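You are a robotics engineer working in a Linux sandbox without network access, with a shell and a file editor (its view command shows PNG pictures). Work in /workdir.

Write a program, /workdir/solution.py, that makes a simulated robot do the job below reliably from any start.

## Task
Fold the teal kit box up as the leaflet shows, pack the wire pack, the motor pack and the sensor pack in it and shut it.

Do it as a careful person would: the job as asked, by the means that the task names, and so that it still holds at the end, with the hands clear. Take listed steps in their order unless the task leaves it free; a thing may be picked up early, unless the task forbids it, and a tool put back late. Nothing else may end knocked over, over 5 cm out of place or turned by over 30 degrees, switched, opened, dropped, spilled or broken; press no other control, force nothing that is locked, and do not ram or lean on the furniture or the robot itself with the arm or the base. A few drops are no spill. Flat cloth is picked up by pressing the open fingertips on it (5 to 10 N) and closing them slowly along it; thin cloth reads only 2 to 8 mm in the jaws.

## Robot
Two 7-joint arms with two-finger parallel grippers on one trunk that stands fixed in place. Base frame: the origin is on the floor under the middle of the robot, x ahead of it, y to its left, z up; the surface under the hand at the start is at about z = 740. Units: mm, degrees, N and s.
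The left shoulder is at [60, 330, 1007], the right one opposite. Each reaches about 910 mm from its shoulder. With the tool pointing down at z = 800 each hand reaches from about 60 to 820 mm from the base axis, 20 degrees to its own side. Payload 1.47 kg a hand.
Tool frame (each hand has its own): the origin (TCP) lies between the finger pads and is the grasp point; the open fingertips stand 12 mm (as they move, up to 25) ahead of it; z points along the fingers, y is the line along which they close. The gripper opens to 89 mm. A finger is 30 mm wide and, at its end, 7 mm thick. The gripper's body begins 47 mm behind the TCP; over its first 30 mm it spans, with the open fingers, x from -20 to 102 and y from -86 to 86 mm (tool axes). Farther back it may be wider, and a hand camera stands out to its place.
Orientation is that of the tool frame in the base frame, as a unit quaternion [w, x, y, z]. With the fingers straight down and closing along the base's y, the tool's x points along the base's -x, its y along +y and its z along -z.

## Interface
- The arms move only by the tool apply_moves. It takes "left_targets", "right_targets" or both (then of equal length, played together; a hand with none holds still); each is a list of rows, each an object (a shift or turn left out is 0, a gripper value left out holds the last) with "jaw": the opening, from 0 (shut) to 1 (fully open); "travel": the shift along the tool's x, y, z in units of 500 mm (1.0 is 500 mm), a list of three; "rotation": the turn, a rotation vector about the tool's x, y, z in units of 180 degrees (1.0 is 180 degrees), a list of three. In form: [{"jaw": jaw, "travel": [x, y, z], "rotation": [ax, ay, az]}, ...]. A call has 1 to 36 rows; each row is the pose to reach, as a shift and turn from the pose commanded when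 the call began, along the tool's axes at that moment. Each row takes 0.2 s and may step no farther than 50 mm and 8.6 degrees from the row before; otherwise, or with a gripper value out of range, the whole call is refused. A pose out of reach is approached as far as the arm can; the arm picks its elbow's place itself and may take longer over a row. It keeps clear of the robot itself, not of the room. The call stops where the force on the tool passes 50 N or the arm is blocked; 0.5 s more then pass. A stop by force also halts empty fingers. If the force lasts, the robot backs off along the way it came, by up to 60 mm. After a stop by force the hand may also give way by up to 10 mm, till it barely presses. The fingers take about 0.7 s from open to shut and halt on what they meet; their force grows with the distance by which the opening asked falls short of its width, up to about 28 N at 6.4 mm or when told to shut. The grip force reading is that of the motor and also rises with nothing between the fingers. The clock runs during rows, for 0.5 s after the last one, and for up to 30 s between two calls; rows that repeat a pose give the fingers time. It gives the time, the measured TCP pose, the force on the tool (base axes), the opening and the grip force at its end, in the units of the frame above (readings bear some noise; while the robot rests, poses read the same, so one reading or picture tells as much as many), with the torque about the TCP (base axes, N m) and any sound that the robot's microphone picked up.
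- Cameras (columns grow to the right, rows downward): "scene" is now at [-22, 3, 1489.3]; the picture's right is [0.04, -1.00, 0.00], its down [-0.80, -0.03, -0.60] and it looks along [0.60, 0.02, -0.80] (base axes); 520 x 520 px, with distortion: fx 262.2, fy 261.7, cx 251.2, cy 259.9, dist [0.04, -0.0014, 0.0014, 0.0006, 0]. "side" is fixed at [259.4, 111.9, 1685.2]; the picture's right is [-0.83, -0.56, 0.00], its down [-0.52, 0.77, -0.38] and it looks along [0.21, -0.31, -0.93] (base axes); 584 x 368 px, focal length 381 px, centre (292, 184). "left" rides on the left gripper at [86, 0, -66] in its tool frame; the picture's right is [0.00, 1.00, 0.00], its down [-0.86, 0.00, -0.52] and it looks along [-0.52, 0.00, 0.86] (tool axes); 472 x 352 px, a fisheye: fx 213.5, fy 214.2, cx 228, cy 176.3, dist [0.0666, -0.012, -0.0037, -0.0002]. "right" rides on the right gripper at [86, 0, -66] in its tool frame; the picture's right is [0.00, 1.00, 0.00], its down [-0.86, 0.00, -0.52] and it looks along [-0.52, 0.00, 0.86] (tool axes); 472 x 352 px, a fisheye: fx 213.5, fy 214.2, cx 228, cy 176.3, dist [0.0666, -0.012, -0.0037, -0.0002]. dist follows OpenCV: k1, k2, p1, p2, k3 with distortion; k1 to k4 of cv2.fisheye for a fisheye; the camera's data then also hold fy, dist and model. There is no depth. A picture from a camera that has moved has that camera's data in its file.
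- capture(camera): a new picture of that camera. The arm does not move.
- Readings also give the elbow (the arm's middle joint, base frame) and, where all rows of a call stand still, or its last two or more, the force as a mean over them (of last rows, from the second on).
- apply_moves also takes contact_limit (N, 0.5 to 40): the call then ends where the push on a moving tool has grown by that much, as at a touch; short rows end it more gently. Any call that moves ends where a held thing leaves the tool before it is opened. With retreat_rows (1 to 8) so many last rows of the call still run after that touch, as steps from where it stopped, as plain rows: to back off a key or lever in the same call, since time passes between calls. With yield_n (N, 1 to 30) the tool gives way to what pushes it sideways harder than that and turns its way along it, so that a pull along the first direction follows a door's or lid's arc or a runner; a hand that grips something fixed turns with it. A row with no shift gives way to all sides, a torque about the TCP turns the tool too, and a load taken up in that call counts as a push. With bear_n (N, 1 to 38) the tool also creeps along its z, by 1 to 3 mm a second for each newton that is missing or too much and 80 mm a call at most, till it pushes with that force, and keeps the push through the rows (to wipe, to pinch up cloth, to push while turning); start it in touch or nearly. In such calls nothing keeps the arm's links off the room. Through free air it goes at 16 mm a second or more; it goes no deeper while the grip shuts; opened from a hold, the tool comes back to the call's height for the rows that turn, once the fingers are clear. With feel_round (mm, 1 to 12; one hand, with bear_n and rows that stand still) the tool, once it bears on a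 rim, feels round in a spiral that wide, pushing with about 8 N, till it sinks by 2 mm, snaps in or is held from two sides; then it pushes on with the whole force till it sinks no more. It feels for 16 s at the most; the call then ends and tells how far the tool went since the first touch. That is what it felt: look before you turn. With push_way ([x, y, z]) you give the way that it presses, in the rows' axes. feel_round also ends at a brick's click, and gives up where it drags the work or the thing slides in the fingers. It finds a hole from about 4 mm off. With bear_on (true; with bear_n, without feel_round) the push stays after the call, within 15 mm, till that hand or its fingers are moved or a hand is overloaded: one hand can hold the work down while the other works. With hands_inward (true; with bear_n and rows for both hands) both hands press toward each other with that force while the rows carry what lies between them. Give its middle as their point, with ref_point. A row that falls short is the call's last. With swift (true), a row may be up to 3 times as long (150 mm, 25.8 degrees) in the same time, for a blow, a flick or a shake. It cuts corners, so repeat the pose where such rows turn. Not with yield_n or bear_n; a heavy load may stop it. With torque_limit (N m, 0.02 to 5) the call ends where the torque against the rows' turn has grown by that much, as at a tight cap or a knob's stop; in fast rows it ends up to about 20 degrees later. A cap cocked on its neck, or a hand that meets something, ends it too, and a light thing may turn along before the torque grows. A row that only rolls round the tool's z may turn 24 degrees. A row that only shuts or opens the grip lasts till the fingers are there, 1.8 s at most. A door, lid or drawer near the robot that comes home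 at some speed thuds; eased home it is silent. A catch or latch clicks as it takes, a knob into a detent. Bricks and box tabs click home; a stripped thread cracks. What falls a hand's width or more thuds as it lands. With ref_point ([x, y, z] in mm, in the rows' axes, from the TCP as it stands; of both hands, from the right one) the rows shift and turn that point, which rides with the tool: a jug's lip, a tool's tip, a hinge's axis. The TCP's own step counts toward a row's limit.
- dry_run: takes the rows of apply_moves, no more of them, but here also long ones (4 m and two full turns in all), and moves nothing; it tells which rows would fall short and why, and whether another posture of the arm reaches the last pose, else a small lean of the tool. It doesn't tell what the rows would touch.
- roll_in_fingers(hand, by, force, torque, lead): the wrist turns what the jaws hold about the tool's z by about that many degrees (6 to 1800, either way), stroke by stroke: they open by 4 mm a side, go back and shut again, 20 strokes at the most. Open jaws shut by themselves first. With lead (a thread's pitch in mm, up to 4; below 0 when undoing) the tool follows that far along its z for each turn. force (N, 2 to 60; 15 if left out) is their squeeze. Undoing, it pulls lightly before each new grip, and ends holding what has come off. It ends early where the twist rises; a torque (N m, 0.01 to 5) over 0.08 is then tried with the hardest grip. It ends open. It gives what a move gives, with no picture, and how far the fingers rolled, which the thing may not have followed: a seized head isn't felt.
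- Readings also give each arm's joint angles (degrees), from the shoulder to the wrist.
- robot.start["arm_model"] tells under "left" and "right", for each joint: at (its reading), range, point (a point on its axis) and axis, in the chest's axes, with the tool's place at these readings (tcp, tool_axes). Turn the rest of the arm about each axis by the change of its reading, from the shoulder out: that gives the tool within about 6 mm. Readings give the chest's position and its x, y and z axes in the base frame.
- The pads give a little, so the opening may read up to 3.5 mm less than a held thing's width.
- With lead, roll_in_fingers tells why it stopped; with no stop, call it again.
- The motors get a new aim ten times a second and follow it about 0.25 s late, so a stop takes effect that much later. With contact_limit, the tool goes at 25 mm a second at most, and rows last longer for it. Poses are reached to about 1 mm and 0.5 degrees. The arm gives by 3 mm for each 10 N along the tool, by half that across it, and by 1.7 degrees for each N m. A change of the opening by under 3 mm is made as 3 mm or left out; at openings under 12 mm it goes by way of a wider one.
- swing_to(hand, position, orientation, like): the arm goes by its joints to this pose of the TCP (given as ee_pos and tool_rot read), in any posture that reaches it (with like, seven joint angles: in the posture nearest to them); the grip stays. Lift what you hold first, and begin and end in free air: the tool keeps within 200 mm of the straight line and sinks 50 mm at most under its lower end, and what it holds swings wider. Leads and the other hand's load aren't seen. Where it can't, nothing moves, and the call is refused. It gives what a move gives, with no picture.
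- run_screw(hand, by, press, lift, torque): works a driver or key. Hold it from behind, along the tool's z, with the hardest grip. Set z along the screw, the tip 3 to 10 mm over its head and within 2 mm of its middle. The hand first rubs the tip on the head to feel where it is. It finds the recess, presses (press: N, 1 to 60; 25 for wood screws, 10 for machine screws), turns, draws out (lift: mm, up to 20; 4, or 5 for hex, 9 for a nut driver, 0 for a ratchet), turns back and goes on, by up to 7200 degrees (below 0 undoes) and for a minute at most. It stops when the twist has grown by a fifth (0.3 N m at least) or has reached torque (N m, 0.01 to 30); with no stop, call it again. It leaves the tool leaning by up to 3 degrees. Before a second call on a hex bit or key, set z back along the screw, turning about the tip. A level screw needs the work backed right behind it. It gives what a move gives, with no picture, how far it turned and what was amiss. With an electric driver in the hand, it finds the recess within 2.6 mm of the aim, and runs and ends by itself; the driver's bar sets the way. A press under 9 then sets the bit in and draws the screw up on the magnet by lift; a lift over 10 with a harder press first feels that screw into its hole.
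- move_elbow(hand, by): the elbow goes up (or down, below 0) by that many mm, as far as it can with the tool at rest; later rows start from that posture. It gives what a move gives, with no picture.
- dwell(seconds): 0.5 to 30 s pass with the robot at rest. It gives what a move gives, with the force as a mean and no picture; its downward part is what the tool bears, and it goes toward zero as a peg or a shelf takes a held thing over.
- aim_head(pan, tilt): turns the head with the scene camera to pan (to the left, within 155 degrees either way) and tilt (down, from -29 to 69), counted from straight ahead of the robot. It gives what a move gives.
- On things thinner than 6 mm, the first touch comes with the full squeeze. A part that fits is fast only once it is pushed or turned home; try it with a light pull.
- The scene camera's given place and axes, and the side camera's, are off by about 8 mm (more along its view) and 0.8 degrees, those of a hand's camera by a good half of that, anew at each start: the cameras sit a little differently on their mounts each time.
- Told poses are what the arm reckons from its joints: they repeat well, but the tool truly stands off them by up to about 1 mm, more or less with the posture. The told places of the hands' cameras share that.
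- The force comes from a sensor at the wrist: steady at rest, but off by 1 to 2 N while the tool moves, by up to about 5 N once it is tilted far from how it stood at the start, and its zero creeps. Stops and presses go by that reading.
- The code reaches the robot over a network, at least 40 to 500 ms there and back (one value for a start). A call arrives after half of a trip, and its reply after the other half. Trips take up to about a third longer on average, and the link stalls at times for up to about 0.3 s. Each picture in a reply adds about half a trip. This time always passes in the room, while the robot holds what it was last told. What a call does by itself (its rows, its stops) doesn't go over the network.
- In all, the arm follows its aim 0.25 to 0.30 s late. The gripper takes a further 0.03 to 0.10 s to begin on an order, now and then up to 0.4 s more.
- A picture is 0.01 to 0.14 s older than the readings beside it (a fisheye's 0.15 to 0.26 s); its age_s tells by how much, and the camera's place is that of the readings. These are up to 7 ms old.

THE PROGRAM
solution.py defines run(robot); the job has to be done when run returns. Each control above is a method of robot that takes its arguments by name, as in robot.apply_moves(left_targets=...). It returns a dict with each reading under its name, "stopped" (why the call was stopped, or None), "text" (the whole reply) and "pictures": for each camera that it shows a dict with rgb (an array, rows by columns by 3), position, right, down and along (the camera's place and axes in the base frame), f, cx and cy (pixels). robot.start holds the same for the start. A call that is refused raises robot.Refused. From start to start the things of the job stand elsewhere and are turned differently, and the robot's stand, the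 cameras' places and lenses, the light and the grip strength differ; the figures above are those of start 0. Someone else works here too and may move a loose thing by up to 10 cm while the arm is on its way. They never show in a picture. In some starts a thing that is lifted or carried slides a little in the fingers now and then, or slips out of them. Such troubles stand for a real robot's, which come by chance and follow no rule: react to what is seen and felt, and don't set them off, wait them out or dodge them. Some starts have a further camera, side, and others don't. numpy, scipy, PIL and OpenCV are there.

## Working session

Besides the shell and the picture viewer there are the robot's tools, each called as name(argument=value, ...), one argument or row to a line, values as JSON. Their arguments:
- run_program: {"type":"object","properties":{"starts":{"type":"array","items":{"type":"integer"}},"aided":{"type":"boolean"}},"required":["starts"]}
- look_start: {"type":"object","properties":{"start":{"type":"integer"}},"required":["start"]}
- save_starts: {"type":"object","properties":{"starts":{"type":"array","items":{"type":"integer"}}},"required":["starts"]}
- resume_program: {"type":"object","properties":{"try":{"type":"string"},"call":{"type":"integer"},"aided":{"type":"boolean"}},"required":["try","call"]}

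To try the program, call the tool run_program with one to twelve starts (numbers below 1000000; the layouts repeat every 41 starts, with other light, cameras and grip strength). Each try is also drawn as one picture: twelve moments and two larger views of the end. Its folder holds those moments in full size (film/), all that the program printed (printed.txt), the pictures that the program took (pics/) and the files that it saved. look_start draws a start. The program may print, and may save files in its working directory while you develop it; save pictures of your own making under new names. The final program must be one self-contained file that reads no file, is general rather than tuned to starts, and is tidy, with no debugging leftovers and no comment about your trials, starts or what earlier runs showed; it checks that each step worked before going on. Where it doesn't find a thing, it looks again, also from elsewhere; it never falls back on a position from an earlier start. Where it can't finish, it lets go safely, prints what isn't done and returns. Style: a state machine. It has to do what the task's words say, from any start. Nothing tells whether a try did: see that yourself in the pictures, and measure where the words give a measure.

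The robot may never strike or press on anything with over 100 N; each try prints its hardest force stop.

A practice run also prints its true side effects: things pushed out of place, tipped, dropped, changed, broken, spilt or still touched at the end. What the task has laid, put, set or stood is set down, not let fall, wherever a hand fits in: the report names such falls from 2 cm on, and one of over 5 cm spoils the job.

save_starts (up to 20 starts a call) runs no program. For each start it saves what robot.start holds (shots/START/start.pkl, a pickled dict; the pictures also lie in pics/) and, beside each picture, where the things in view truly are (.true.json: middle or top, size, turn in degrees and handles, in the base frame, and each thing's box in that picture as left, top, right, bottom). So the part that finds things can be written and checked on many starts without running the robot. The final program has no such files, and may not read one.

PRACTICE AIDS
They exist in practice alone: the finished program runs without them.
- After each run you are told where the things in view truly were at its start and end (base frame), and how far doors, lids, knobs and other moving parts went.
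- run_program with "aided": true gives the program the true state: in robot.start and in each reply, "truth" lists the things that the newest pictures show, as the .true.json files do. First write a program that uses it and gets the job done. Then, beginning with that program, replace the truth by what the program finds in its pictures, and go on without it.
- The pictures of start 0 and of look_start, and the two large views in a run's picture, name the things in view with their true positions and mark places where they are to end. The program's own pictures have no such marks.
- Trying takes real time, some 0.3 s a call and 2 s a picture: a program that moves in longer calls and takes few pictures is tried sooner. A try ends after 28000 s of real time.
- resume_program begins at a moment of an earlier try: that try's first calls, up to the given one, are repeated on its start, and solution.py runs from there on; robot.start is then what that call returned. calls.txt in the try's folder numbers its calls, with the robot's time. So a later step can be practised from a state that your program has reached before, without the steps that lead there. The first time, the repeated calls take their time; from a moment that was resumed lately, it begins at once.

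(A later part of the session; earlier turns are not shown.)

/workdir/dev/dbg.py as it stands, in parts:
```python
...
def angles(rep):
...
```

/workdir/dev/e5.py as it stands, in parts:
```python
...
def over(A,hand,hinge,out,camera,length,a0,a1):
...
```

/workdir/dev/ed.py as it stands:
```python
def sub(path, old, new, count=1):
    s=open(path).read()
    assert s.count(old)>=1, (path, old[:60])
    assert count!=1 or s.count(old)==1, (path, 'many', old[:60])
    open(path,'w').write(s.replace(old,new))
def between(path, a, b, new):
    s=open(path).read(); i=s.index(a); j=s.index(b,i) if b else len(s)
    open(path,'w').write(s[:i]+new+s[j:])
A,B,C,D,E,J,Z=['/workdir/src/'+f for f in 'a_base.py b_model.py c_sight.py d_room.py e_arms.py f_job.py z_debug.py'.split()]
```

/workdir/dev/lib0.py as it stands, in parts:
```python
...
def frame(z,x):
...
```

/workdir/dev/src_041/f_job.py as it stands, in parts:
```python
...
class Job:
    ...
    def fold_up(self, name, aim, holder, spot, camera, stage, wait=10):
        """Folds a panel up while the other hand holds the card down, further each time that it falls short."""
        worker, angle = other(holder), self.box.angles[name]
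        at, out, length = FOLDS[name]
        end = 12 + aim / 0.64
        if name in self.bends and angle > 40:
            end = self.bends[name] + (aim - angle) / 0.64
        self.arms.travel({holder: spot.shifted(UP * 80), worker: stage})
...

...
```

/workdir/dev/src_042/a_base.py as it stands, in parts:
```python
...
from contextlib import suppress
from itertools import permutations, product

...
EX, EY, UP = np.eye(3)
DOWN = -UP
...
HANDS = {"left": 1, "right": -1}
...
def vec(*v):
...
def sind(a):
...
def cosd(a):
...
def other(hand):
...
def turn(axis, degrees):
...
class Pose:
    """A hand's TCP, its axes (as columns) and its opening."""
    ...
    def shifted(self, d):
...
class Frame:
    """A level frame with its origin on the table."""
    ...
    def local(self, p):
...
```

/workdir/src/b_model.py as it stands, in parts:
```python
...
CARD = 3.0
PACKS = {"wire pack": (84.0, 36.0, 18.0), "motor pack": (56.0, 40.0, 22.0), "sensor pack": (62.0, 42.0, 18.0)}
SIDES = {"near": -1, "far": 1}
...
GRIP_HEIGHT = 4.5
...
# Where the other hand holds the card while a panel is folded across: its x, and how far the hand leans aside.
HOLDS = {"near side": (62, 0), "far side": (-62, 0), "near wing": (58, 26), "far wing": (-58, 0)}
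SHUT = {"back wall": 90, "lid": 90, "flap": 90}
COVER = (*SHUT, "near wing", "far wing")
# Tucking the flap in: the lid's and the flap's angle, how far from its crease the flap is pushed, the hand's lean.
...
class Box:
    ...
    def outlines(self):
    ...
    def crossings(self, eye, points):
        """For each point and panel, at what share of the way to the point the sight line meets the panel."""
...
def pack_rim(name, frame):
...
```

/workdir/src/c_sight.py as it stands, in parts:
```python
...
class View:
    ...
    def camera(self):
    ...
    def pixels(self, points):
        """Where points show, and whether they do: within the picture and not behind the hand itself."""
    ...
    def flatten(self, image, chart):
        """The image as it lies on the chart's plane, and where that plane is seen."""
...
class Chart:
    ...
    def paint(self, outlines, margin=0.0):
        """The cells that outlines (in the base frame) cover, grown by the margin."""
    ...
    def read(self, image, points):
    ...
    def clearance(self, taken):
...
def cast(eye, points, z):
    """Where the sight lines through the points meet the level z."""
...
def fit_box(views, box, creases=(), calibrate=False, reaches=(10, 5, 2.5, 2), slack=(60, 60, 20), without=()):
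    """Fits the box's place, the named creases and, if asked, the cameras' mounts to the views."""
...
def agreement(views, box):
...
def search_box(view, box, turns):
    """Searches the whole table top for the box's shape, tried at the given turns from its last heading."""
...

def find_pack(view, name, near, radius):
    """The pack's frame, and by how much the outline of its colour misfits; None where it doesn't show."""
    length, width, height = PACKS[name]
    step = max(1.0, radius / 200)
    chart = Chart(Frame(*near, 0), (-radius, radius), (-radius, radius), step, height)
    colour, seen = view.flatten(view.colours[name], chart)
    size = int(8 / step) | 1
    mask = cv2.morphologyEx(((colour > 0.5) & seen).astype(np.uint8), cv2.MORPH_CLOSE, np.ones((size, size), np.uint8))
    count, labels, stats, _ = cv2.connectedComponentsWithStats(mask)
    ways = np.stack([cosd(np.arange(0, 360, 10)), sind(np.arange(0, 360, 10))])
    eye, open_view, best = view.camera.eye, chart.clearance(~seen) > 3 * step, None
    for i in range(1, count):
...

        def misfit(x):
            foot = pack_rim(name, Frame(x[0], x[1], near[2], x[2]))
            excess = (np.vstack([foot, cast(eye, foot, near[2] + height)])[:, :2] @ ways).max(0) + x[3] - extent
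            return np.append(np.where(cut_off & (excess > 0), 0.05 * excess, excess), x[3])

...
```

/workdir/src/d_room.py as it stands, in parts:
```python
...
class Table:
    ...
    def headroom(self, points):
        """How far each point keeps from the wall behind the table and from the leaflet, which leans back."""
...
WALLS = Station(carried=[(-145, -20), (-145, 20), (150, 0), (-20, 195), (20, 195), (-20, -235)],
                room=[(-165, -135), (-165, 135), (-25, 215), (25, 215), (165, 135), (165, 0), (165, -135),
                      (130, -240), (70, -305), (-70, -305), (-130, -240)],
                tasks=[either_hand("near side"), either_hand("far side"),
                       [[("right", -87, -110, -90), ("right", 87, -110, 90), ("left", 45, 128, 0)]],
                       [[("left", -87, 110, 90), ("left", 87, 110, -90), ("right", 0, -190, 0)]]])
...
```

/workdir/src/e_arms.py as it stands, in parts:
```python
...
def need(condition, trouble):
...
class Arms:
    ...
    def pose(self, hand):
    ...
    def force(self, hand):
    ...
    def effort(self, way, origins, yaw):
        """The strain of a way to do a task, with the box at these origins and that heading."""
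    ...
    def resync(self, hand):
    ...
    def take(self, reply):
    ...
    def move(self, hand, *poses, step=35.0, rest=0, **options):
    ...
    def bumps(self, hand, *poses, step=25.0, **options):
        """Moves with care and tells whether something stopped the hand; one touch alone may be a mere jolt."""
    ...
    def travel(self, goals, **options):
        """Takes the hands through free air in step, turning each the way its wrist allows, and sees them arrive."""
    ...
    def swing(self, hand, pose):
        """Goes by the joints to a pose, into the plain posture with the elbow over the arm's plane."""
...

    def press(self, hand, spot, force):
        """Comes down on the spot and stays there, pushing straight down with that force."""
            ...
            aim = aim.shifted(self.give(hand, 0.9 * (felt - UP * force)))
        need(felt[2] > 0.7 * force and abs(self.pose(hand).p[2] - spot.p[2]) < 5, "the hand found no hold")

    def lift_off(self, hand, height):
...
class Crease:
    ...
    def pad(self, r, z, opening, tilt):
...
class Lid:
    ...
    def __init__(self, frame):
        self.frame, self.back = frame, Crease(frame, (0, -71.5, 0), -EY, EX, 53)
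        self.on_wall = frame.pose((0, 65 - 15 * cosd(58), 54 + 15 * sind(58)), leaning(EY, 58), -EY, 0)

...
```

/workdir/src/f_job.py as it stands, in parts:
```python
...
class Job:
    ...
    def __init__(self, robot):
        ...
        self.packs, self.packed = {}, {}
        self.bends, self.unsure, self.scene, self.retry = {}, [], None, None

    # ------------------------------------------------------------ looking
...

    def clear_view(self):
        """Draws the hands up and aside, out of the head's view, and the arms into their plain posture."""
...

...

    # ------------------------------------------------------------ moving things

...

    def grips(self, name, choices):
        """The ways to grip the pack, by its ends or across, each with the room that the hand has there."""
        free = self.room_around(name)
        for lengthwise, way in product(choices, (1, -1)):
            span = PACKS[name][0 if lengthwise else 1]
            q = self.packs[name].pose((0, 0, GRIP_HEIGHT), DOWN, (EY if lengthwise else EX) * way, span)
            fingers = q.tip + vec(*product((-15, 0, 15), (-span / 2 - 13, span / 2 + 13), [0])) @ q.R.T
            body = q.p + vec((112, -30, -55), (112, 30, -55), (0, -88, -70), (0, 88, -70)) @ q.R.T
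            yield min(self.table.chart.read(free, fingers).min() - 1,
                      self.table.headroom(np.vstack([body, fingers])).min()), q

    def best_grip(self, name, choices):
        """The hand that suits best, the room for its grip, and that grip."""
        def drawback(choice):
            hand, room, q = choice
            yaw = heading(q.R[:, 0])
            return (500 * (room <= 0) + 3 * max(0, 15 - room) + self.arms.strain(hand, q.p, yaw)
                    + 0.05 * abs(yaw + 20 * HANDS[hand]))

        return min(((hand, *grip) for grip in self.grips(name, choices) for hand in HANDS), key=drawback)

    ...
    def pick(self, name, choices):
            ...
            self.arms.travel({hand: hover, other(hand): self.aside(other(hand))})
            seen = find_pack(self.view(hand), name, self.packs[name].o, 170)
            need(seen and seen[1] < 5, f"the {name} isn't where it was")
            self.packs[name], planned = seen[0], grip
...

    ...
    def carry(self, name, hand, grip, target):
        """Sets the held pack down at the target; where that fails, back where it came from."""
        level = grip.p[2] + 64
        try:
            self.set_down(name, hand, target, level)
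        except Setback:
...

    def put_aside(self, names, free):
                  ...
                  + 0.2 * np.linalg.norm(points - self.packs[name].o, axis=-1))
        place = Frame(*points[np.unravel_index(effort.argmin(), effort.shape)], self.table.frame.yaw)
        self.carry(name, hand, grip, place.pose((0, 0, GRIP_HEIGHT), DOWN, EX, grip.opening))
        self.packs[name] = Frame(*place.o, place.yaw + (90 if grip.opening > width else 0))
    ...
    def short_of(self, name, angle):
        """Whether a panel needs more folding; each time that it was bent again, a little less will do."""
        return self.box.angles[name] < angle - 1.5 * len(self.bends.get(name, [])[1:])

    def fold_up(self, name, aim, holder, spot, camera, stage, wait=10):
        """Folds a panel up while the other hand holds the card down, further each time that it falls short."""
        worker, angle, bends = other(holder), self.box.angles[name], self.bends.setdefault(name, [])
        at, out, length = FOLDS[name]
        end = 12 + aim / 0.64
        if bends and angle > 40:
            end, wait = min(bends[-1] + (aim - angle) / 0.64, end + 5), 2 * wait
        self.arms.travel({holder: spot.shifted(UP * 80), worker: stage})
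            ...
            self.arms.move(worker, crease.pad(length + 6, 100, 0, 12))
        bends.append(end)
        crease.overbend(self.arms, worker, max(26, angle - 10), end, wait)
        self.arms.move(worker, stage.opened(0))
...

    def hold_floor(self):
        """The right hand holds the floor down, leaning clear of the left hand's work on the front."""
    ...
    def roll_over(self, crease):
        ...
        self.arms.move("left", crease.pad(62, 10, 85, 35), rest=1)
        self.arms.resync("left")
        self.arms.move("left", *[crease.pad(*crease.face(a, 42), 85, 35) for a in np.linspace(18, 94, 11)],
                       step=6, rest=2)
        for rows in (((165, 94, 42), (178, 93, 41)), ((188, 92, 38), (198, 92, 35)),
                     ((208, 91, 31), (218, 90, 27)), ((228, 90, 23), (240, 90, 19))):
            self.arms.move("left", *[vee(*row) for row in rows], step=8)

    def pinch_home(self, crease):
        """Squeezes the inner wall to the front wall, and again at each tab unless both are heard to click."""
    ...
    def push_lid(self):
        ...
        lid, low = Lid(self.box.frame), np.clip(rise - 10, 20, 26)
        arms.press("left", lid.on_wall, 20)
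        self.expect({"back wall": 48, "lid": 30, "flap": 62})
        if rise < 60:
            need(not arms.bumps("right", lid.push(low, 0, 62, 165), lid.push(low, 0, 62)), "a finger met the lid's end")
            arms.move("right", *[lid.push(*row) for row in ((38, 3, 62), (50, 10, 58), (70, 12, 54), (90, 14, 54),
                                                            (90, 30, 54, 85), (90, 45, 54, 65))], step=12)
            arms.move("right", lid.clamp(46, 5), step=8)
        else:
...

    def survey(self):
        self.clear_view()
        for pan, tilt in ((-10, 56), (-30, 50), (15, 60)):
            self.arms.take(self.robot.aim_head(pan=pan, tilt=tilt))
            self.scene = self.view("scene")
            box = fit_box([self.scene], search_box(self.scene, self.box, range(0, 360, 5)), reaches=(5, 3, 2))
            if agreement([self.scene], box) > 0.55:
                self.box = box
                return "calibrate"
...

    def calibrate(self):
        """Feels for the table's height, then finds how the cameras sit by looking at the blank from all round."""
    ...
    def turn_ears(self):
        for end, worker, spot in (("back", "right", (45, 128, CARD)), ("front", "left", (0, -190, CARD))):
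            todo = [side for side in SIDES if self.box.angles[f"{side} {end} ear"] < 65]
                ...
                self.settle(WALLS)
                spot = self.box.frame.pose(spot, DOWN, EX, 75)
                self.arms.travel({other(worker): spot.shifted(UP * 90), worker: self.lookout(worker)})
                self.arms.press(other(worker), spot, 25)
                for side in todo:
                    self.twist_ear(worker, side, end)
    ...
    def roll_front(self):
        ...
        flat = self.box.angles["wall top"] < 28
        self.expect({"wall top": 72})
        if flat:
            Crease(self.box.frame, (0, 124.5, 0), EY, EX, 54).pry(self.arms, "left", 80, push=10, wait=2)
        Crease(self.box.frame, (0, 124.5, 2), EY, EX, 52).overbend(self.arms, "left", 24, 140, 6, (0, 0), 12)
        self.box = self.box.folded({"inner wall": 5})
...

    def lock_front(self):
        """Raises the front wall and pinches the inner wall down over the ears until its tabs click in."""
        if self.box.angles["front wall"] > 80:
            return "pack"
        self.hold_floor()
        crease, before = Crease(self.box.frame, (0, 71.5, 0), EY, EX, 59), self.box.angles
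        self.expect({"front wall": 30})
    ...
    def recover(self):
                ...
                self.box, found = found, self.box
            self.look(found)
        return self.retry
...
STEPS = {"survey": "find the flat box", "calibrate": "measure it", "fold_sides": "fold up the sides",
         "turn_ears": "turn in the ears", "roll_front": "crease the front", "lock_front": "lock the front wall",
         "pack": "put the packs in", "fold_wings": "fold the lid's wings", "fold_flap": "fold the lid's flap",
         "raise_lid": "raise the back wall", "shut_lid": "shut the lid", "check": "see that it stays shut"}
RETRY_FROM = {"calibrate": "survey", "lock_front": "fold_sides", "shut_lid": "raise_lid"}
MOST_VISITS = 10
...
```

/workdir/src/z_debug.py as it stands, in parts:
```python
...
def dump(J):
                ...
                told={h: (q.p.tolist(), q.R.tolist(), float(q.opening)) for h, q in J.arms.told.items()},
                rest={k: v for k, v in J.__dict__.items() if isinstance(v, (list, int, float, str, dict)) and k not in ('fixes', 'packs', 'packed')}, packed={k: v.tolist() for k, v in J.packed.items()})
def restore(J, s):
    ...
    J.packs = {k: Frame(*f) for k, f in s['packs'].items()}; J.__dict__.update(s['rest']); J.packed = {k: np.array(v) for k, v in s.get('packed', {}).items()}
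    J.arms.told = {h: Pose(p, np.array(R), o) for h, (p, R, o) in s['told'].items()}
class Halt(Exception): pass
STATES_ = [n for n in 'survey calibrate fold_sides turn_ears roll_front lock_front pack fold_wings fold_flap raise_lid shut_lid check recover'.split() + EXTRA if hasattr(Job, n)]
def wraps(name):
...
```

```bash
cd /workdir && ls runs/043_start6/v03[23456]*.pkl | tr '\n' ' '; cat > src/t11.py <<'E'
exec(open('/workdir/src/t_sight.py').read())
d='/workdir/runs/'+sys.argv[1]; name=sys.argv[2]+' pack'; ims=[]
for n in sys.argv[3:]:
    v,box,D=lv(d+'/v%04d.pkl'%int(n)); t=D['truth'][name]
    s=find_pack(v,name,vec(*t['centre'][:2],box.frame.o[2]),150)
    print(n,v.name,'true in box',box.frame.local(t['centre']),t['yaw'],t.get('tilt'),'eye',box.frame.local(v.camera.eye),s and (s[0].o[:2]-t['centre'][:2],round(s[1],1)))
    im=np.asarray(v.picture['rgb']).copy(); k=4
    c=v.pixels(vec(*t['centre']))[0]; x0,y0=np.clip((c-[75,60]).astype(int),0,None)
    m=cv2.resize(v.colours[name].astype(np.uint8),None,fx=k,fy=k,interpolation=cv2.INTER_NEAREST)
    im=cv2.resize(im,None,fx=k,fy=k,interpolation=cv2.INTER_CUBIC); im[cv2.dilate(m,np.ones((3,3),np.uint8))>m]=(255,0,255)
    for h in (-9,9):
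        uv=v.pixels(pack_rim(name,Frame(*t['centre'][:2],t['centre'][2]+h,t['yaw'])))[0]
        cv2.polylines(im,[np.round((uv+0.5)*k).astype(np.int32)],True,(255,255,0))
    ims.append(im[y0*k:(y0+120)*k,x0*k:(x0+150)*k])
sheet(ims,'/workdir/v/a.png',cols=min(2,len(ims)))
E
python3 src/t11.py 043_start6 sensor 335 336 338 361
```

```text
runs/043_start6/v0322.pkl runs/043_start6/v0333.pkl runs/043_start6/v0335.pkl runs/043_start6/v0336.pkl runs/043_start6/v0338.pkl runs/043_start6/v0356.pkl runs/043_start6/v0358.pkl runs/043_start6/v0359.pkl runs/043_start6/v0361.pkl 335 left true in box [53.74  0.46 12.37] -89.0 0 eye [ -0.56 184.26 255.41] (array([ 3.49, -2.67]), np.float64(1.1))
336 right true in box [53.74  0.46 12.37] -89.0 0 eye [  -2.22 -263.9   257.58] None
338 left true in box [53.56  0.15 12.37] -89.0 0 eye [142.88  -3.03 181.3 ] (array([-8.62,  2.89]), np.float64(4.2))
361 left true in box [50.74  4.63 12.37] -92.0 0 eye [138.49  -3.14 181.79] (array([-7.53,  2.98]), np.float64(3.6))
```

View /workdir/v/a.png

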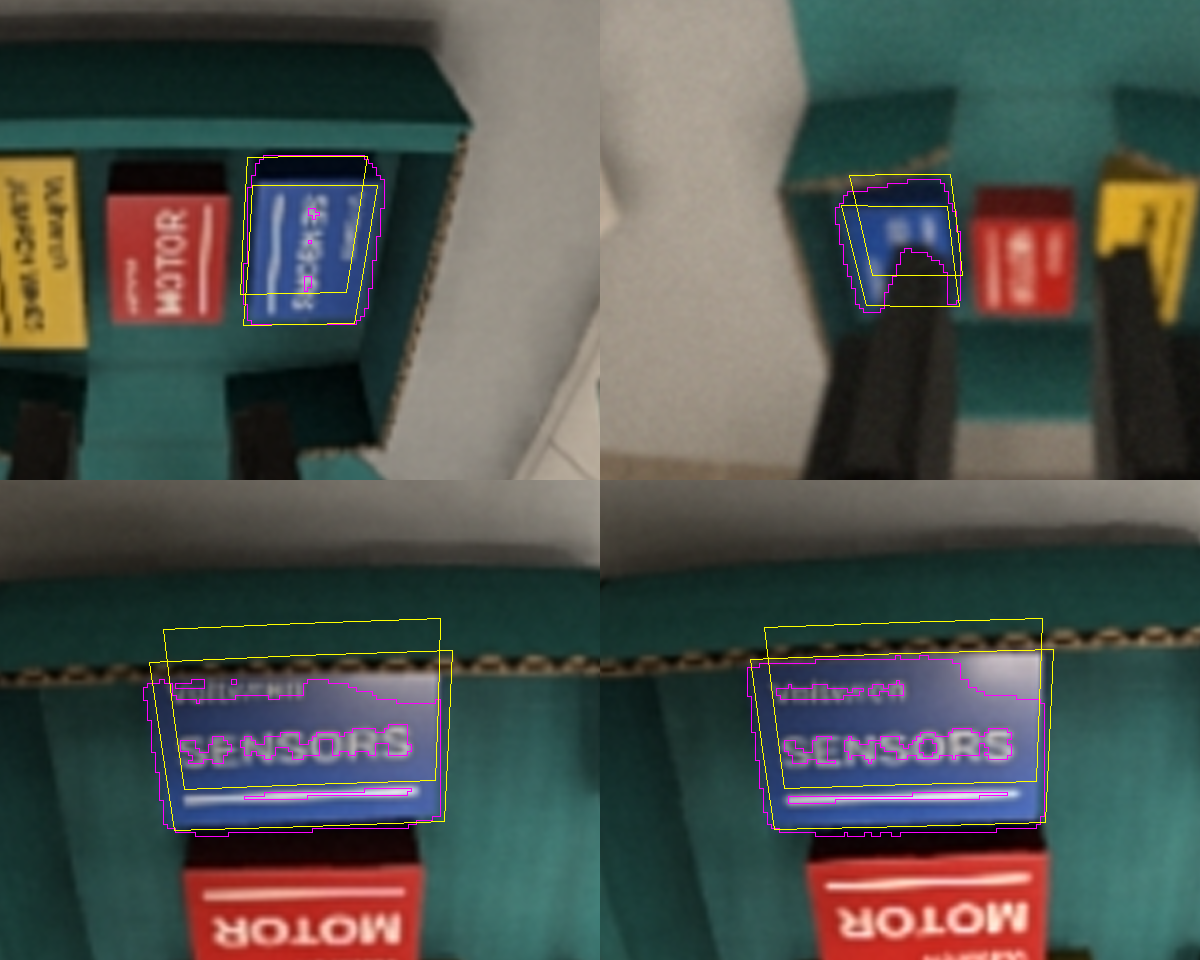

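```bash
cd /workdir && for s in 27 21 7 8 34; do c=$(grep -m1 '^shut_lid' runs/043_start$s/log.txt | awk '{print substr($2,2)}'); echo "== $s"; ./T 043_start$s $((c+4)) $((c+14)) 'BW|LID' b; done
```

```text
== 27
#447 L(-1 54 73) F(3 1 -3) o0 b(0 2 0) BW=34
#448 L(-1 54 70) F(4 1 -2) o0 b(0 2 0) BW=34
#449 L(-1 54 65) F(5 -2 7) o0 T1 b(0 2 0) BW=34
#450 L(0 53 64) F(5 -1 13) o0 b(0 2 0) BW=32
#451 L(0 52 63) F(4 -1 14) o0 b(0 2 0) BW=31
#452 L(0 51 63) F(4 -1 17) o0 b(0 2 0) BW=31
#453 R(0 -219 58) F(0 0 0) o0 b(0 2 0) 
#454 R(1 -212 111) F(0 -2 1) o0 b(-3 183 1) BW=39 LID=3
#455 R(0 -220 101) F(0 -3 1) o0 b(-3 192 1) BW=34 LID=5
#456 R(0 -249 63) F(-1 -1 0) o83 b(-3 195 1) BW=31 LID=5
#457 R(0 -248 63) F(1 -2 0) o80 b(-4 197 1) BW=31 LID=5
== 21
#468 L(0 56 75) F(1 1 0) o0 b(0 1 0) BW=31
#469 L(0 56 72) F(1 1 0) o0 b(0 1 0) BW=31
#470 L(-1 56 66) F(1 0 10) o0 b(0 1 0) BW=31
#471 L(-1 55 65) F(3 -1 15) o0 b(0 1 0) BW=29
#472 L(-2 54 64) F(1 -1 16) o0 b(0 1 0) BW=29
#473 L(-2 53 63) F(1 -1 16) o0 b(0 1 0) BW=29
#474 L(-2 52 63) F(2 -1 17) o0 b(0 1 0) BW=29
#475 L(-2 102 151) F(1 1 0) o0 b(0 2 0) 
#476 L(-2 103 269) F(1 1 -1) o0 R(2 -292 267) F(1 0 1) o0 b(0 2 0) 
#477 L(-3 227 342) F(1 1 0) o40 R(-20 -252 342) F(0 0 1) o40 b(0 2 0) BW=29
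== 7
#450 L(1 59 73) F(0 1 1) o0 b(-1 -2 0) BW=32
#451 L(1 59 70) F(0 1 1) o0 b(-1 -2 0) BW=32
#452 L(0 58 67) F(-1 1 13) o0 b(-1 -2 0) BW=32
#453 L(0 58 67) F(-1 0 18) o0 b(-1 -2 0) BW=31
#454 L(0 58 66) F(0 2 20) o0 b(-1 -2 0) BW=30
#455 R(1 -216 56) F(0 0 0) o0 b(-1 -2 0) 
#456 R(0 -27 110) F(1 -1 2) o0 b(-1 -2 0) BW=90 LID=37
#457 R(0 -26 102) F(1 -1 2) o0 b(-1 -2 0) BW=90 LID=43
#458 R(-1 -52 63) F(0 -1 1) o83 b(-1 -2 0) BW=90 LID=45
#459 R(0 -50 62) F(1 -1 1) o80 b(-1 -2 0) BW=90 LID=46
#460 L(1 58 78) F(0 1 1) o0 b(-1 -2 0) BW=90 LID=46
== 8
#452 L(0 55 74) F(1 0 0) o0 b(0 2 0) BW=34
#453 L(0 55 70) F(1 0 0) o0 b(0 2 0) BW=34
#454 L(0 55 67) F(0 -1 12) o0 b(0 2 0) BW=34
#455 L(0 54 66) F(1 -1 18) o0 b(0 2 0) BW=32
#456 L(0 54 66) F(1 0 18) o0 b(0 2 0) BW=31
#457 R(-1 -220 57) F(0 0 -1) o0 b(0 2 0) 
#458 R(0 -36 109) F(0 -1 1) o0 b(-1 7 0) BW=90 LID=33
#459 R(0 -35 101) F(-1 -1 2) o0 b(-1 7 0) BW=90 LID=38
#460 R(0 -62 63) F(0 0 2) o83 b(-1 7 0) BW=90 LID=38
#461 R(0 -59 61) F(-1 -1 1) o80 b(-1 8 0) BW=90 LID=41
#462 L(0 47 74) F(1 0 0) o0 b(-1 9 0) BW=90 LID=40
== 34
#460 L(0 56 74) F(1 -1 0) o0 b(0 1 0) BW=33
#461 L(0 56 71) F(1 -1 0) o0 b(0 1 0) BW=33
#462 L(-1 57 66) F(2 -3 14) o0 b(0 1 0) BW=32
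#463 L(-1 57 65) F(2 -2 18) o0 b(0 1 0) BW=30
#464 R(-2 -218 57) F(-3 0 0) o0 b(1 1 0) 
#465 R(-1 -30 111) F(-2 0 2) o0 b(0 1 0) BW=90 LID=36
#466 R(-1 -28 102) F(-2 0 3) o0 b(0 1 0) BW=90 LID=42
#467 R(-1 -54 63) F(-3 0 2) o83 b(0 1 0) BW=90 LID=44
#468 R(-1 -52 63) F(-2 -1 1) o80 b(0 1 0) BW=90 LID=45
#469 L(-1 55 76) F(1 -1 0) o0 b(0 2 0) BW=90 LID=44
#470 L(0 143 107) F(1 -1 0) o0 b(0 3 0) BW=90 LID=44
```

```bash
cd /workdir && for s in 3 9 7; do c=$(grep -m1 '^lock_front' runs/043_start$s/log.txt | awk '{print substr($2,2)}'); echo "== $s $c"; ./T 043_start$s $((c+22)) $((c+38)) 'FW|WT|IW|NS|NFE|FFE|FS' ; done
```

```text
== 3 212
#234 L(1 97 34) F(0 0 1) o85  FW=24 WT=70 IW=8 NS=83 NFE=82 FS=83 FFE=81
#235 L(0 36 68) F(0 7 -2) o86  FW=92 WT=61 IW=7 NS=82 NFE=103 FS=83 FFE=104
#236 L(1 49 53) F(-3 6 11) o45  FW=94 WT=65 IW=14 NS=82 NFE=121 FS=82 FFE=120
#237 L(1 48 51) F(-10 11 31) o46  FW=93 WT=51 IW=37 NS=82 NFE=120 FS=82 FFE=119
#238 L(1 51 54) F(0 5 9) o40  FW=93 WT=60 IW=27 NS=83 NFE=119 FS=83 FFE=119
#239 L(1 53 57) F(0 1 1) o56  FW=84 WT=71 IW=19 NS=84 NFE=100 FS=84 FFE=100
#240 L(-3 64 147) F(0 0 0) o56  FW=52 WT=70 IW=16 NS=84 NFE=82 FS=84 FFE=82
#241 R(-3 -57 149) F(0 -1 0) o0  FW=52 WT=70 IW=16 NS=84 NFE=82 FS=84 FFE=82
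#242 L(-1 63 255) F(0 0 0) o56 R(-3 -57 256) F(0 -1 0) o0  FW=52 WT=70 IW=16 NS=84 NFE=82 FS=84 FFE=82
#243 L(0 63 258) F(0 0 0) o56 R(-3 -56 258) F(0 0 0) o0  FW=52 WT=70 IW=16 NS=84 NFE=82 FS=84 FFE=82
#244 L(21 290 330) F(0 0 0) o39 R(50 -216 331) F(0 -1 0) o40  FW=52 WT=70 IW=16
#248 L(0 83 181) F(0 0 0) o20 R(9 -159 180) F(0 0 0) o20  FW=52 WT=70 IW=16 NS=84 NFE=82 FS=84 FFE=82
== 9 236
#258 L(0 98 34) F(0 0 0) o86  FW=23 WT=72 IW=5 NS=83 NFE=82 FS=83 FFE=82
#259 L(0 36 68) F(-1 4 1) o86  FW=90 WT=64 IW=5 NS=83 NFE=100 FS=83 FFE=100
#260 L(1 51 52) F(-2 5 6) o43  FW=92 WT=72 IW=11 NS=85 NFE=111 FS=85 FFE=111
#261 L(1 51 50) F(-3 6 14) o42  FW=91 WT=76 IW=14 NS=87 NFE=111 FS=87 FFE=111
#262 L(1 52 46) F(-5 5 22) o39  FW=91 WT=80 IW=18 NS=90 NFE=111 FS=90 FFE=111
#263 L(1 54 44) F(-6 4 29) o37  FW=91 WT=81 IW=20 NS=92 NFE=111 FS=92 FFE=111
#264 L(1 61 29) F(-1 2 2) o32  FW=90 WT=97 IW=48 NS=91 NFE=90 FS=91 FFE=91
#265 L(2 65 29) F(0 5 1) o46  FW=90 WT=97 IW=45 NS=91 NFE=90 FS=91 FFE=90
#266 L(1 47 150) F(0 0 0) o47  FW=51 WT=72 IW=27 NS=88 NFE=86 FS=89 FFE=86
#267 R(-2 -66 148) F(0 0 0) o0  FW=51 WT=72 IW=27 NS=88 NFE=85 FS=89 FFE=86
#268 L(2 47 256) F(0 0 0) o47 R(-2 -65 255) F(0 0 0) o0  FW=51 WT=72 IW=27 NS=88 NFE=85 FS=89 FFE=86
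#269 L(-51 406 330) F(0 0 0) o41 R(-54 -111 331) F(0 0 -1) o40  WT=72 IW=27 NS=88 NFE=85 FS=89
#273 L(-3 83 181) F(0 0 0) o20 R(-1 -166 179) F(1 0 0) o21  FW=51 WT=72 IW=27 NS=88 NFE=85 FS=89 FFE=86
== 7 226
#248 L(0 110 46) F(0 0 0) o85  FW=21 WT=72 IW=4 NS=84 NFE=81 FS=84 FFE=81
#249 L(1 103 34) F(0 1 0) o85  FW=21 WT=72 IW=4 NS=84 NFE=81 FS=84 FFE=81
#250 L(0 42 69) F(-1 4 2) o86  FW=82 WT=68 IW=4 NS=82 NFE=91 FS=82 FFE=91
#251 L(0 57 49) F(-1 1 1) o41  FW=84 WT=88 IW=7 NS=88 NFE=91 FS=88 FFE=91
#252 L(1 57 43) F(-1 1 6) o42  FW=84 WT=93 IW=15 NS=90 NFE=89 FS=90 FFE=89
#253 L(1 58 36) F(-1 -1 4) o36  FW=86 WT=88 IW=35 NS=90 NFE=89 FS=90 FFE=89
#254 L(1 60 32) F(1 -4 4) o36 R(-1 -41 3) F(-1 -3 36) o0  FW=86 WT=86 IW=44 NS=90 NFE=89 FS=90 FFE=89
#255 L(0 65 23) F(0 -3 4) o27  FW=89 WT=98 IW=55 NS=90 NFE=90 FS=90 FFE=90
#256 L(1 68 22) F(0 -5 4) o32  FW=89 WT=98 IW=62 NS=90 NFE=90 FS=90 FFE=90
#257 L(0 67 22) F(1 -12 3) o30  FW=89 WT=97 IW=62 NS=90 NFE=90 FS=90 FFE=90
#258 L(0 67 23) F(-2 -7 9) o20  FW=90 WT=75 IW=93 NS=90 NFE=90 FS=90 FFE=90
#259 L(0 70 24) F(-1 -3 10) o13  FW=90 WT=70 IW=110 NS=90 NFE=90 FS=90 FFE=90
#260 L(0 69 23) F(0 -6 6) o12  FW=90 WT=70 IW=110 NS=90 NFE=90 FS=90 FFE=90
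#261 L(0 69 23) F(0 -8 5) o11  FW=90 WT=70 IW=110 NS=90 NFE=90 FS=90 FFE=90
#262 L(1 69 23) F(0 -11 2) o10  FW=90 WT=71 IW=110 NS=90 NFE=90 FS=90 FFE=90
#263 L(0 69 23) F(1 -11 2) o12  FW=90 WT=78 IW=102 NS=90 NFE=90 FS=90 FFE=90
#264 L(-40 76 19) F(0 -1 0) o26  FW=90 WT=82 IW=97 NS=90 NFE=90 FS=90 FFE=90
```

```bash
cd /workdir && grep -n -A14 'def roll_front' dev/src_042/f_job.py | grep -n 'wall top\|overbend'; for d in runs/042_start* runs/043_start*; do c=$(grep -m1 '^lock_front' $d/log.txt | awk '{print substr($2,2)}'); [ -z "$c" ] && continue; echo -n "$(basename $d) n=$(grep -c '^lock_front' $d/log.txt) "; awk -v a=$c '{n=substr($1,2)+0; if(n>a) print}' $d/trace.txt | grep -m1 -E ' FW=(7|8|9)[0-9]' | sed 's/lock_front//' | grep -oE 'L\([^)]*\) F\([^)]*\)|b\([^)]*\)| (FW|WT|NS|FS|NFE|FFE)=[0-9]+' | tr '\n' ' '; echo; done
```

```text
2:437-        """Breaks the wall top's crease while the front lies flat, so that it will hook over the ears."""
3:438-        if self.box.angles["wall top"] > 60:
7:442-        flat = self.box.angles["wall top"] < 28
8:443-        self.expect({"wall top": 83})
11:446-        Crease(self.box.frame, (0, 124.5, 2), EY, EX, 52).overbend(self.arms, "left", 24, 158, 6, (0, 0), 12)
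042_start1 n=1 L(1 37 68) F(-1 4 1) b(-0 -1 -0)  FW=90  WT=72  NS=85  NFE=100  FS=83  FFE=105 
042_start13 n=2 L(1 36 68) F(-0 4 -2) b(0 0 0)  FW=92  WT=69  NS=83  NFE=107  FS=83  FFE=107 
042_start16 n=1 L(0 37 69) F(-1 4 0) b(-0 -1 0)  FW=89  WT=69  NS=82  NFE=104  FS=82  FFE=104 
042_start19 n=1 L(2 36 68) F(-1 4 0) b(-1 1 0)  FW=90  WT=72  NS=82  NFE=107  FS=86  FFE=97 
042_start2 n=1 L(0 38 68) F(-0 4 1) b(1 -1 0)  FW=89  WT=73  NS=83  NFE=107  FS=86  FFE=95 
042_start21 n=2 L(1 36 69) F(-2 5 -1) b(-2 1 -0)  FW=91  WT=72  NS=83  NFE=108  FS=85  FFE=101 
042_start27 n=1 L(-1 37 68) F(1 4 -2) b(1 0 0)  FW=89  WT=74  NS=86  NFE=95  FS=83  FFE=107 
042_start32 n=1 L(1 37 68) F(-2 4 0) b(-0 0 0)  FW=90  WT=70  NS=83  NFE=104  FS=82  FFE=107 
042_start34 n=1 L(-0 37 69) F(0 3 1) b(0 -1 -0)  FW=90  WT=72  NS=82  NFE=106  FS=83  FFE=103 
042_start36 n=1 L(-1 36 68) F(0 4 -1) b(1 0 0)  FW=91  WT=73  NS=83  NFE=109  FS=87  FFE=97 
043_start13 n=1 L(1 36 68) F(-1 4 -1) b(-1 0 0)  FW=91  WT=64  NS=83  NFE=103  FS=83  FFE=102 
043_start21 n=1 L(2 41 70) F(0 4 1) b(-2 -4 -0)  FW=85  WT=66  NS=82  NFE=95  FS=83  FFE=94 
043_start27 n=1 L(1 37 68) F(0 4 -3) b(-0 1 0)  FW=90  WT=63  NS=83  NFE=100  FS=84  FFE=99 
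043_start3 n=1 L(0 36 68) F(0 7 -2) b(-0 2 1)  FW=92  WT=61  NS=82  NFE=103  FS=83  FFE=104 
043_start32 n=1 L(0 37 68) F(-2 4 0) b(-1 -0 -0)  FW=90  WT=67  NS=84  NFE=101  FS=84  FFE=100 
043_start34 n=1 L(-0 37 69) F(0 3 2) b(0 -1 0)  FW=90  WT=64  NS=84  NFE=99  FS=83  FFE=100 
043_start36 n=1 L(1 39 69) F(1 3 0) b(-0 -3 0)  FW=87  WT=66  NS=82  NFE=97  FS=83  FFE=93 
043_start6 n=1 L(0 42 69) F(0 4 1) b(-0 -6 -0)  FW=83  WT=69  NS=83  NFE=92  FS=82  FFE=92 
043_start7 n=1 L(-0 42 69) F(-1 4 2) b(-0 -6 0)  FW=82  WT=68  NS=82  NFE=91  FS=82  FFE=91 
043_start8 n=1 L(2 36 68) F(1 5 1) b(-1 0 0)  FW=89  WT=66  NS=84  NFE=97  FS=84  FFE=99 
043_start9 n=2 L(-0 36 68) F(-1 4 1) b(1 -0 0)  FW=90  WT=64  NS=83  NFE=100  FS=83  FFE=100 
```

```bash
cd /workdir && rm -rf dev/src_043 && cp -r src dev/src_043 && python3 - <<'E'
exec(open('dev/ed.py').read())
sub(A,"from itertools import permutations, product","from itertools import cycle, permutations, product")
sub(B,'"near wing": (58, 26)','"near wing": (58, 22)')
sub(B,'''SHUT = {''','''# The head's pan and tilt for an overview, and how far aside the hands wait meanwhile.
VANTAGES = ((-10, 56, 260), (-25, 52, 400), (10, 60, 330))
SHUT = {''')
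# packs: walls hide parts
sub(C,'''def find_pack(view, name, near, radius):
    """The pack's frame, and by how much the outline of its colour misfits; None where it doesn't show."""
''','''def find_pack(view, box, name, near, radius):
    """The pack's frame, and by how much the outline of its colour misfits; None where it doesn't show."""
''')
sub(C,'''    colour, seen = view.flatten(view.colours[name], chart)
    size''','''    colour, seen = view.flatten(view.colours[name], chart)
    eye, top = view.camera.eye, near[2] + height
    walls = [np.maximum(o, [-np.inf, -np.inf, top]) for o in box.outlines() if o[:, 2].max() > top + 5]
    seen &= ~chart.paint([cast(eye, wall, top) for wall in walls], 2)
    size''')
sub(C,"    eye, open_view, best = view.camera.eye, chart.clearance(~seen) > 3 * step, None","    open_view, best = chart.clearance(~seen) > 3 * step, None")
sub(C,"cast(eye, foot, near[2] + height)","cast(eye, foot, top)")
sub(E,"(0, 65 - 15 * cosd(58), 54 + 15 * sind(58))","(0, 68.5 - 15 * cosd(58), 54 + 15 * sind(58))")
sub(E,'''    def press(self, hand, spot, force):''','''    def press(self, hand, spot, force, sink=5.0):''')
sub(E,'''abs(self.pose(hand).p[2] - spot.p[2]) < 5, "the hand found no hold")''','''-5 < spot.p[2] - self.pose(hand).p[2] < sink, "the hand found no hold")''')

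sub(J,'''        self.bends, self.unsure, self.scene, self.retry = {}, [], None, None
''','''        self.bends, self.tries, self.vantages = {}, Counter(), cycle(VANTAGES)
        self.unsure, self.scene, self.retry = [], None, None
''')
between(J,"    def clear_view(self):","    # ------------------------------------------------------------ moving things",'''    def overlook(self):
        """Takes the head's picture, each time from another vantage, with the arms drawn aside in their plain posture."""
        arms, z, (pan, tilt, spread) = self.arms, self.box.frame.o[2], next(self.vantages)
        goals = {hand: Frame(400, spread * side, z, 0).pose((0, 0, 330), DOWN, EX, 40) for hand, side in HANDS.items()}
        with suppress(Setback):
            arms.travel({hand: q.shifted(UP * max(0, z + 280 - q.p[2])) for hand, q in arms.told.items()})
            arms.travel({hand: Pose(goals[hand].p, q.R, 40) for hand, q in arms.told.items()})
        for hand in HANDS:
            arms.swing(hand, goals[hand])
        arms.take(self.robot.aim_head(pan=pan, tilt=tilt))
        self.scene = self.view("scene")

    def spot(self, view, name, radius):
        """Looks for a pack round its last place, on the table or on the card; for one that is lost, all over."""
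        if name not in self.packs:
            return find_pack(view, self.box, name, self.box.frame.o, 600)
        near = vec(*self.packs[name].o[:2], self.box.frame.o[2])
        on_card = np.isfinite(self.box.crossings(near + UP * 200, near[None])).any()
        return find_pack(view, self.box, name, near + UP * CARD * on_card, radius)

    def spot_packs(self, views):
        """Notes where the loose packs are, by the view that shows each best; returns those that were seen."""
        seen = {}
        for name in PACKS:
            if name not in self.packed:
                sightings = [s for view in views if (s := self.spot(view, name, 150)) and s[1] < 9]
                if sightings:
                    seen[name] = min(sightings, key=lambda s: s[1])[0]
        self.packs.update(seen)
        return seen

''')
between(J,"    def grips(self, name, choices):","    def best_grip(",'''    def grips(self, name, choices):
        """The ways to grip the pack, by its ends or across, each with the room that the hand has there.

        Where there is little room at the pack's middle, the grip moves off it."""
        free = self.room_around(name)

        def room(q):
            fingers = q.tip + vec(*product((-15, 0, 15), (-q.opening / 2 - 13, q.opening / 2 + 13), [0])) @ q.R.T
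            body = q.p + vec((112, -30, -55), (112, 30, -55), (0, -88, -70), (0, 88, -70)) @ q.R.T
            return min(self.table.chart.read(free, fingers).min() - 1,
                       self.table.headroom(np.vstack([body, fingers])).min())

        for lengthwise, way in product(choices, (1, -1)):
            span = PACKS[name][0 if lengthwise else 1]
            middle = self.packs[name].pose((0, 0, GRIP_HEIGHT), DOWN, (EY if lengthwise else EX) * way, span)
            grip = max((middle.shifted(middle.R[:, 0] * d) for d in (0, -9, 9)), key=lambda q: min(room(q), 3))
            yield room(grip), grip

''')
sub(J,'''            seen = find_pack(self.view(hand), name, self.packs[name].o, 170)
            need(seen and seen[1] < 5,''','''            seen = self.spot(self.view(hand), name, 170)
            need(seen and seen[1] < 6.5,''')
sub(J,'''        level = grip.p[2] + 64
        try:
            self.set_down(name, hand, target, level)''','''        level, off_middle = grip.p[2] + 64, (grip.tip - self.packs[name].o) @ grip.R[:, 0]
        try:
            self.set_down(name, hand, target.shifted(target.R[:, 0] * off_middle), level)''')
sub(J,"        place = Frame(*points[np.unravel_index(effort.argmin(), effort.shape)], self.table.frame.yaw)\n","        place = Frame(*points[np.unravel_index(effort.argmin(), effort.shape)], self.table.frame.yaw)\n")
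sub(J,"angle - 1.5 * len(self.bends.get(name, [])[1:])","angle - 1.5 * max(0, self.tries[name] - 1)")
sub(J,"worker, angle, bends = other(holder), self.box.angles[name], self.bends.setdefault(name, [])","worker, angle = other(holder), self.box.angles[name]")
sub(J,'''        if bends and angle > 40:
            end, wait = min(bends[-1] + (aim''','''        if name in self.bends and angle > 40:
            end, wait = min(self.bends[name] + (aim''')
sub(J,"        bends.append(end)\n","        self.bends[name] = end\n        self.tries[name] += 1\n")
sub(J,'''    def hold_floor(self):''','''    def hold_flat(self, hand, x, y):
        """Holds the flat card down with the fingers apart, so that it can't turn."""
        spot = self.box.frame.pose((x, y, CARD), DOWN, EX, 75)
        self.arms.travel({hand: spot.shifted(UP * 90), other(hand): self.lookout(other(hand))})
        self.arms.press(hand, spot, 25)

    def hold_floor(self):''')
sub(J,'''        self.arms.resync("left")
        self.arms.move("left", *[crease.pad(*crease.face(a, 42), 85, 35) for a in np.linspace(18, 94, 11)],
                       step=6, rest=2)
''','''        self.arms.resync("left")
        idle = self.arms.force("left")
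        self.arms.move("left", *[crease.pad(*crease.face(a, 42), 85, 35) for a in np.linspace(18, 90, 11)],
                       step=6, rest=2)
''')
sub(J,'''            self.arms.move("left", *[vee(*row) for row in rows], step=8)
''','''            self.arms.move("left", *[vee(*row) for row in rows], step=8)
            need((self.arms.force("left") - idle)[2] < 20, "the inner wall is stuck on the ears")
''')
sub(J,'''        arms.press("left", lid.on_wall, 20)
''','''        arms.press("left", lid.on_wall, 22, sink=2.8)
        held = arms.force("left")[2]
''')
sub(J,'''            arms.move("right", *[lid.push(*row) for row in ((38, 3, 62), (50, 10, 58), (70, 12, 54), (90, 14, 54),
                                                            (90, 30, 54, 85), (90, 45, 54, 65))], step=12)
''','''            for row in ((38, 3, 62), (50, 10, 58), (70, 12, 54), (90, 14, 54), (90, 30, 54, 85), (90, 45, 54, 65)):
                arms.move("right", lid.push(*row), step=12)
                need(arms.force("left")[2] > held - 14, "the box slid out from under the hand")
''')
between(J,"    def survey(self):","    def calibrate(self):",'''    def survey(self):
        self.overlook()
        box = fit_box([self.scene], search_box(self.scene, self.box, range(0, 360, 5)), reaches=(5, 3, 2))
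        need(agreement([self.scene], box) > 0.55, "the flat box doesn't show")
        self.box = box
        return "calibrate"

''')
sub(J,'''(("back", "right", (45, 128, CARD)), ("front", "left", (0, -190, CARD)))''','''(("back", "right", (45, 128)), ("front", "left", (0, -190)))''')
sub(J,'''                spot = self.box.frame.pose(spot, DOWN, EX, 75)
                self.arms.travel({other(worker): spot.shifted(UP * 90), worker: self.lookout(worker)})
                self.arms.press(other(worker), spot, 25)
''','''                self.hold_flat(other(worker), *spot)
''')
sub(J,'''        if self.box.angles["wall top"] > 60:
            return "lock_front"
''','''        if self.box.angles["wall top"] > 60 or self.box.angles["front wall"] > 12:
            return "square_sides"
''')
sub(J,'self.expect({"wall top": 72})','self.expect({"wall top": 83})')
sub(J,'24, 140, 6, (0, 0), 12)','24, 158, 6, (0, 0), 12)')
sub(J,'''    def lock_front(self):
        """Raises the front wall and pinches the inner wall down over the ears until its tabs click in."""
        if self.box.angles["front wall"] > 80:
            return "pack"
        self.hold_floor()
''','''    def square_sides(self):
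        """Nudges the sides upright again, or their ears would stand too high for the front to roll over them."""
        if self.box.angles["front wall"] > 80:
            return "pack"
        self.settle(WALLS)
        self.hold_flat("right", 0, -190)
        for side, sx in SIDES.items():
            beside = self.box.frame.pose((112 * sx, 20, 39), DOWN, EY, 0)
            self.arms.travel({"left": beside.shifted(UP * 60)})
            need(not self.arms.bumps("left", beside), f"a finger landed on the {side} side")
            self.expect({f"{side} side": 89})
            self.tries[f"{side} side"] += 1
            self.arms.move("left", beside.shifted(self.box.frame.way(EX * -21 * sx)), step=6, rest=5)
            self.arms.move("left", beside, beside.shifted(UP * 60), step=20)
        self.arms.lift_off("right", 100)
        self.look()
        return "square_sides" if any(self.short_of(f"{side} side", 86) for side in SIDES) else "lock_front"

    def lock_front(self):
        """Raises the front wall and pinches the inner wall down over the ears until its tabs click in."""
        self.hold_floor()
''')
between(J,"            self.clear_view()\n            scene, self.packs","            self.look(found)",'''            self.overlook()
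            scene, self.packs = [self.scene], {}
            shapes = [self.box, *map(self.box.folded, LID_SHAPES if "lid" in self.unsure else ())]
            found = max((fit_box(scene, search_box(self.scene, shape, range(-45, 46, 5)), reaches=(5, 3, 2))
                         for shape in shapes), key=lambda box: agreement(scene, box))
            if agreement(scene, found) > max(0.5, agreement(scene, self.box) + 0.2):
                self.box, found = found, self.box
            self.spot_packs(scene)
''')
sub(B,'''COVER = (''','''LID_SHAPES = ({"back wall": 30, "lid": 3, "flap": 62}, {"back wall": 50, "lid": 30, "flap": 62}, SHUT)
COVER = (''')
sub(J,'''"roll_front": "crease the front", "lock_front": "lock the front wall",
''','''"roll_front": "crease the front",
         "square_sides": "set the sides upright", "lock_front": "lock the front wall",
''')
sub(J,'"lock_front": "fold_sides"','"lock_front": "turn_ears"')
sub(Z,"roll_front lock_front pack","roll_front square_sides lock_front pack")
sub(Z,"if isinstance(v, (list, int, float, str, dict)) and k not in ('fixes', 'packs', 'packed')}","if isinstance(v, (list, int, float, str, dict)) and k not in ('fixes', 'packs', 'packed', 'tries')}, tries=dict(J.tries)")
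sub(Z,"    J.arms.told = {h","    J.tries = Counter(s.get('tries', {})); J.bends = {k: v[-1] if isinstance(v, list) else v for k, v in J.bends.items()}; next(J.vantages)\n    J.arms.told = {h")
E
sed -i 's/find_pack(v,name,vec(\*t\[.centre.\]\[:2\],box.frame.o\[2\]),150)/find_pack(v,box,name,vec(*t["centre"][:2],box.frame.o[2]+3),150)/' src/t11.py; python3 src/t11.py 043_start6 sensor 333 335 336 338 361 383 && ./build.py
```

```text
333 scene true in box [53.74  0.46 12.37] -89.0 0 eye [-387.67    8.65  734.7 ] (array([6.1 , 4.49]), np.float64(2.1))
335 left true in box [53.74  0.46 12.37] -89.0 0 eye [ -0.56 184.26 255.41] (array([ 2.73, -0.48]), np.float64(2.9))
336 right true in box [53.74  0.46 12.37] -89.0 0 eye [  -2.22 -263.9   257.58] None
338 left true in box [53.56  0.15 12.37] -89.0 0 eye [142.88  -3.03 181.3 ] (array([-6.52,  2.8 ]), np.float64(4.6))
361 left true in box [50.74  4.63 12.37] -92.0 0 eye [138.49  -3.14 181.79] (array([-5.65,  2.69]), np.float64(4.3))Traceback (most recent call last):
  File "/workdir/src/t11.py", line 4, in <module>
    v,box,D=lv(d+'/v%04d.pkl'%int(n)); t=D['truth'][name]
            ~~^^^^^^^^^^^^^^^^^^^^^^^
  File "<string>", line 47, in lv
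FileNotFoundError: [Errno 2] No such file or directory: '/workdir/runs/043_start6/v0383.pkl'
```

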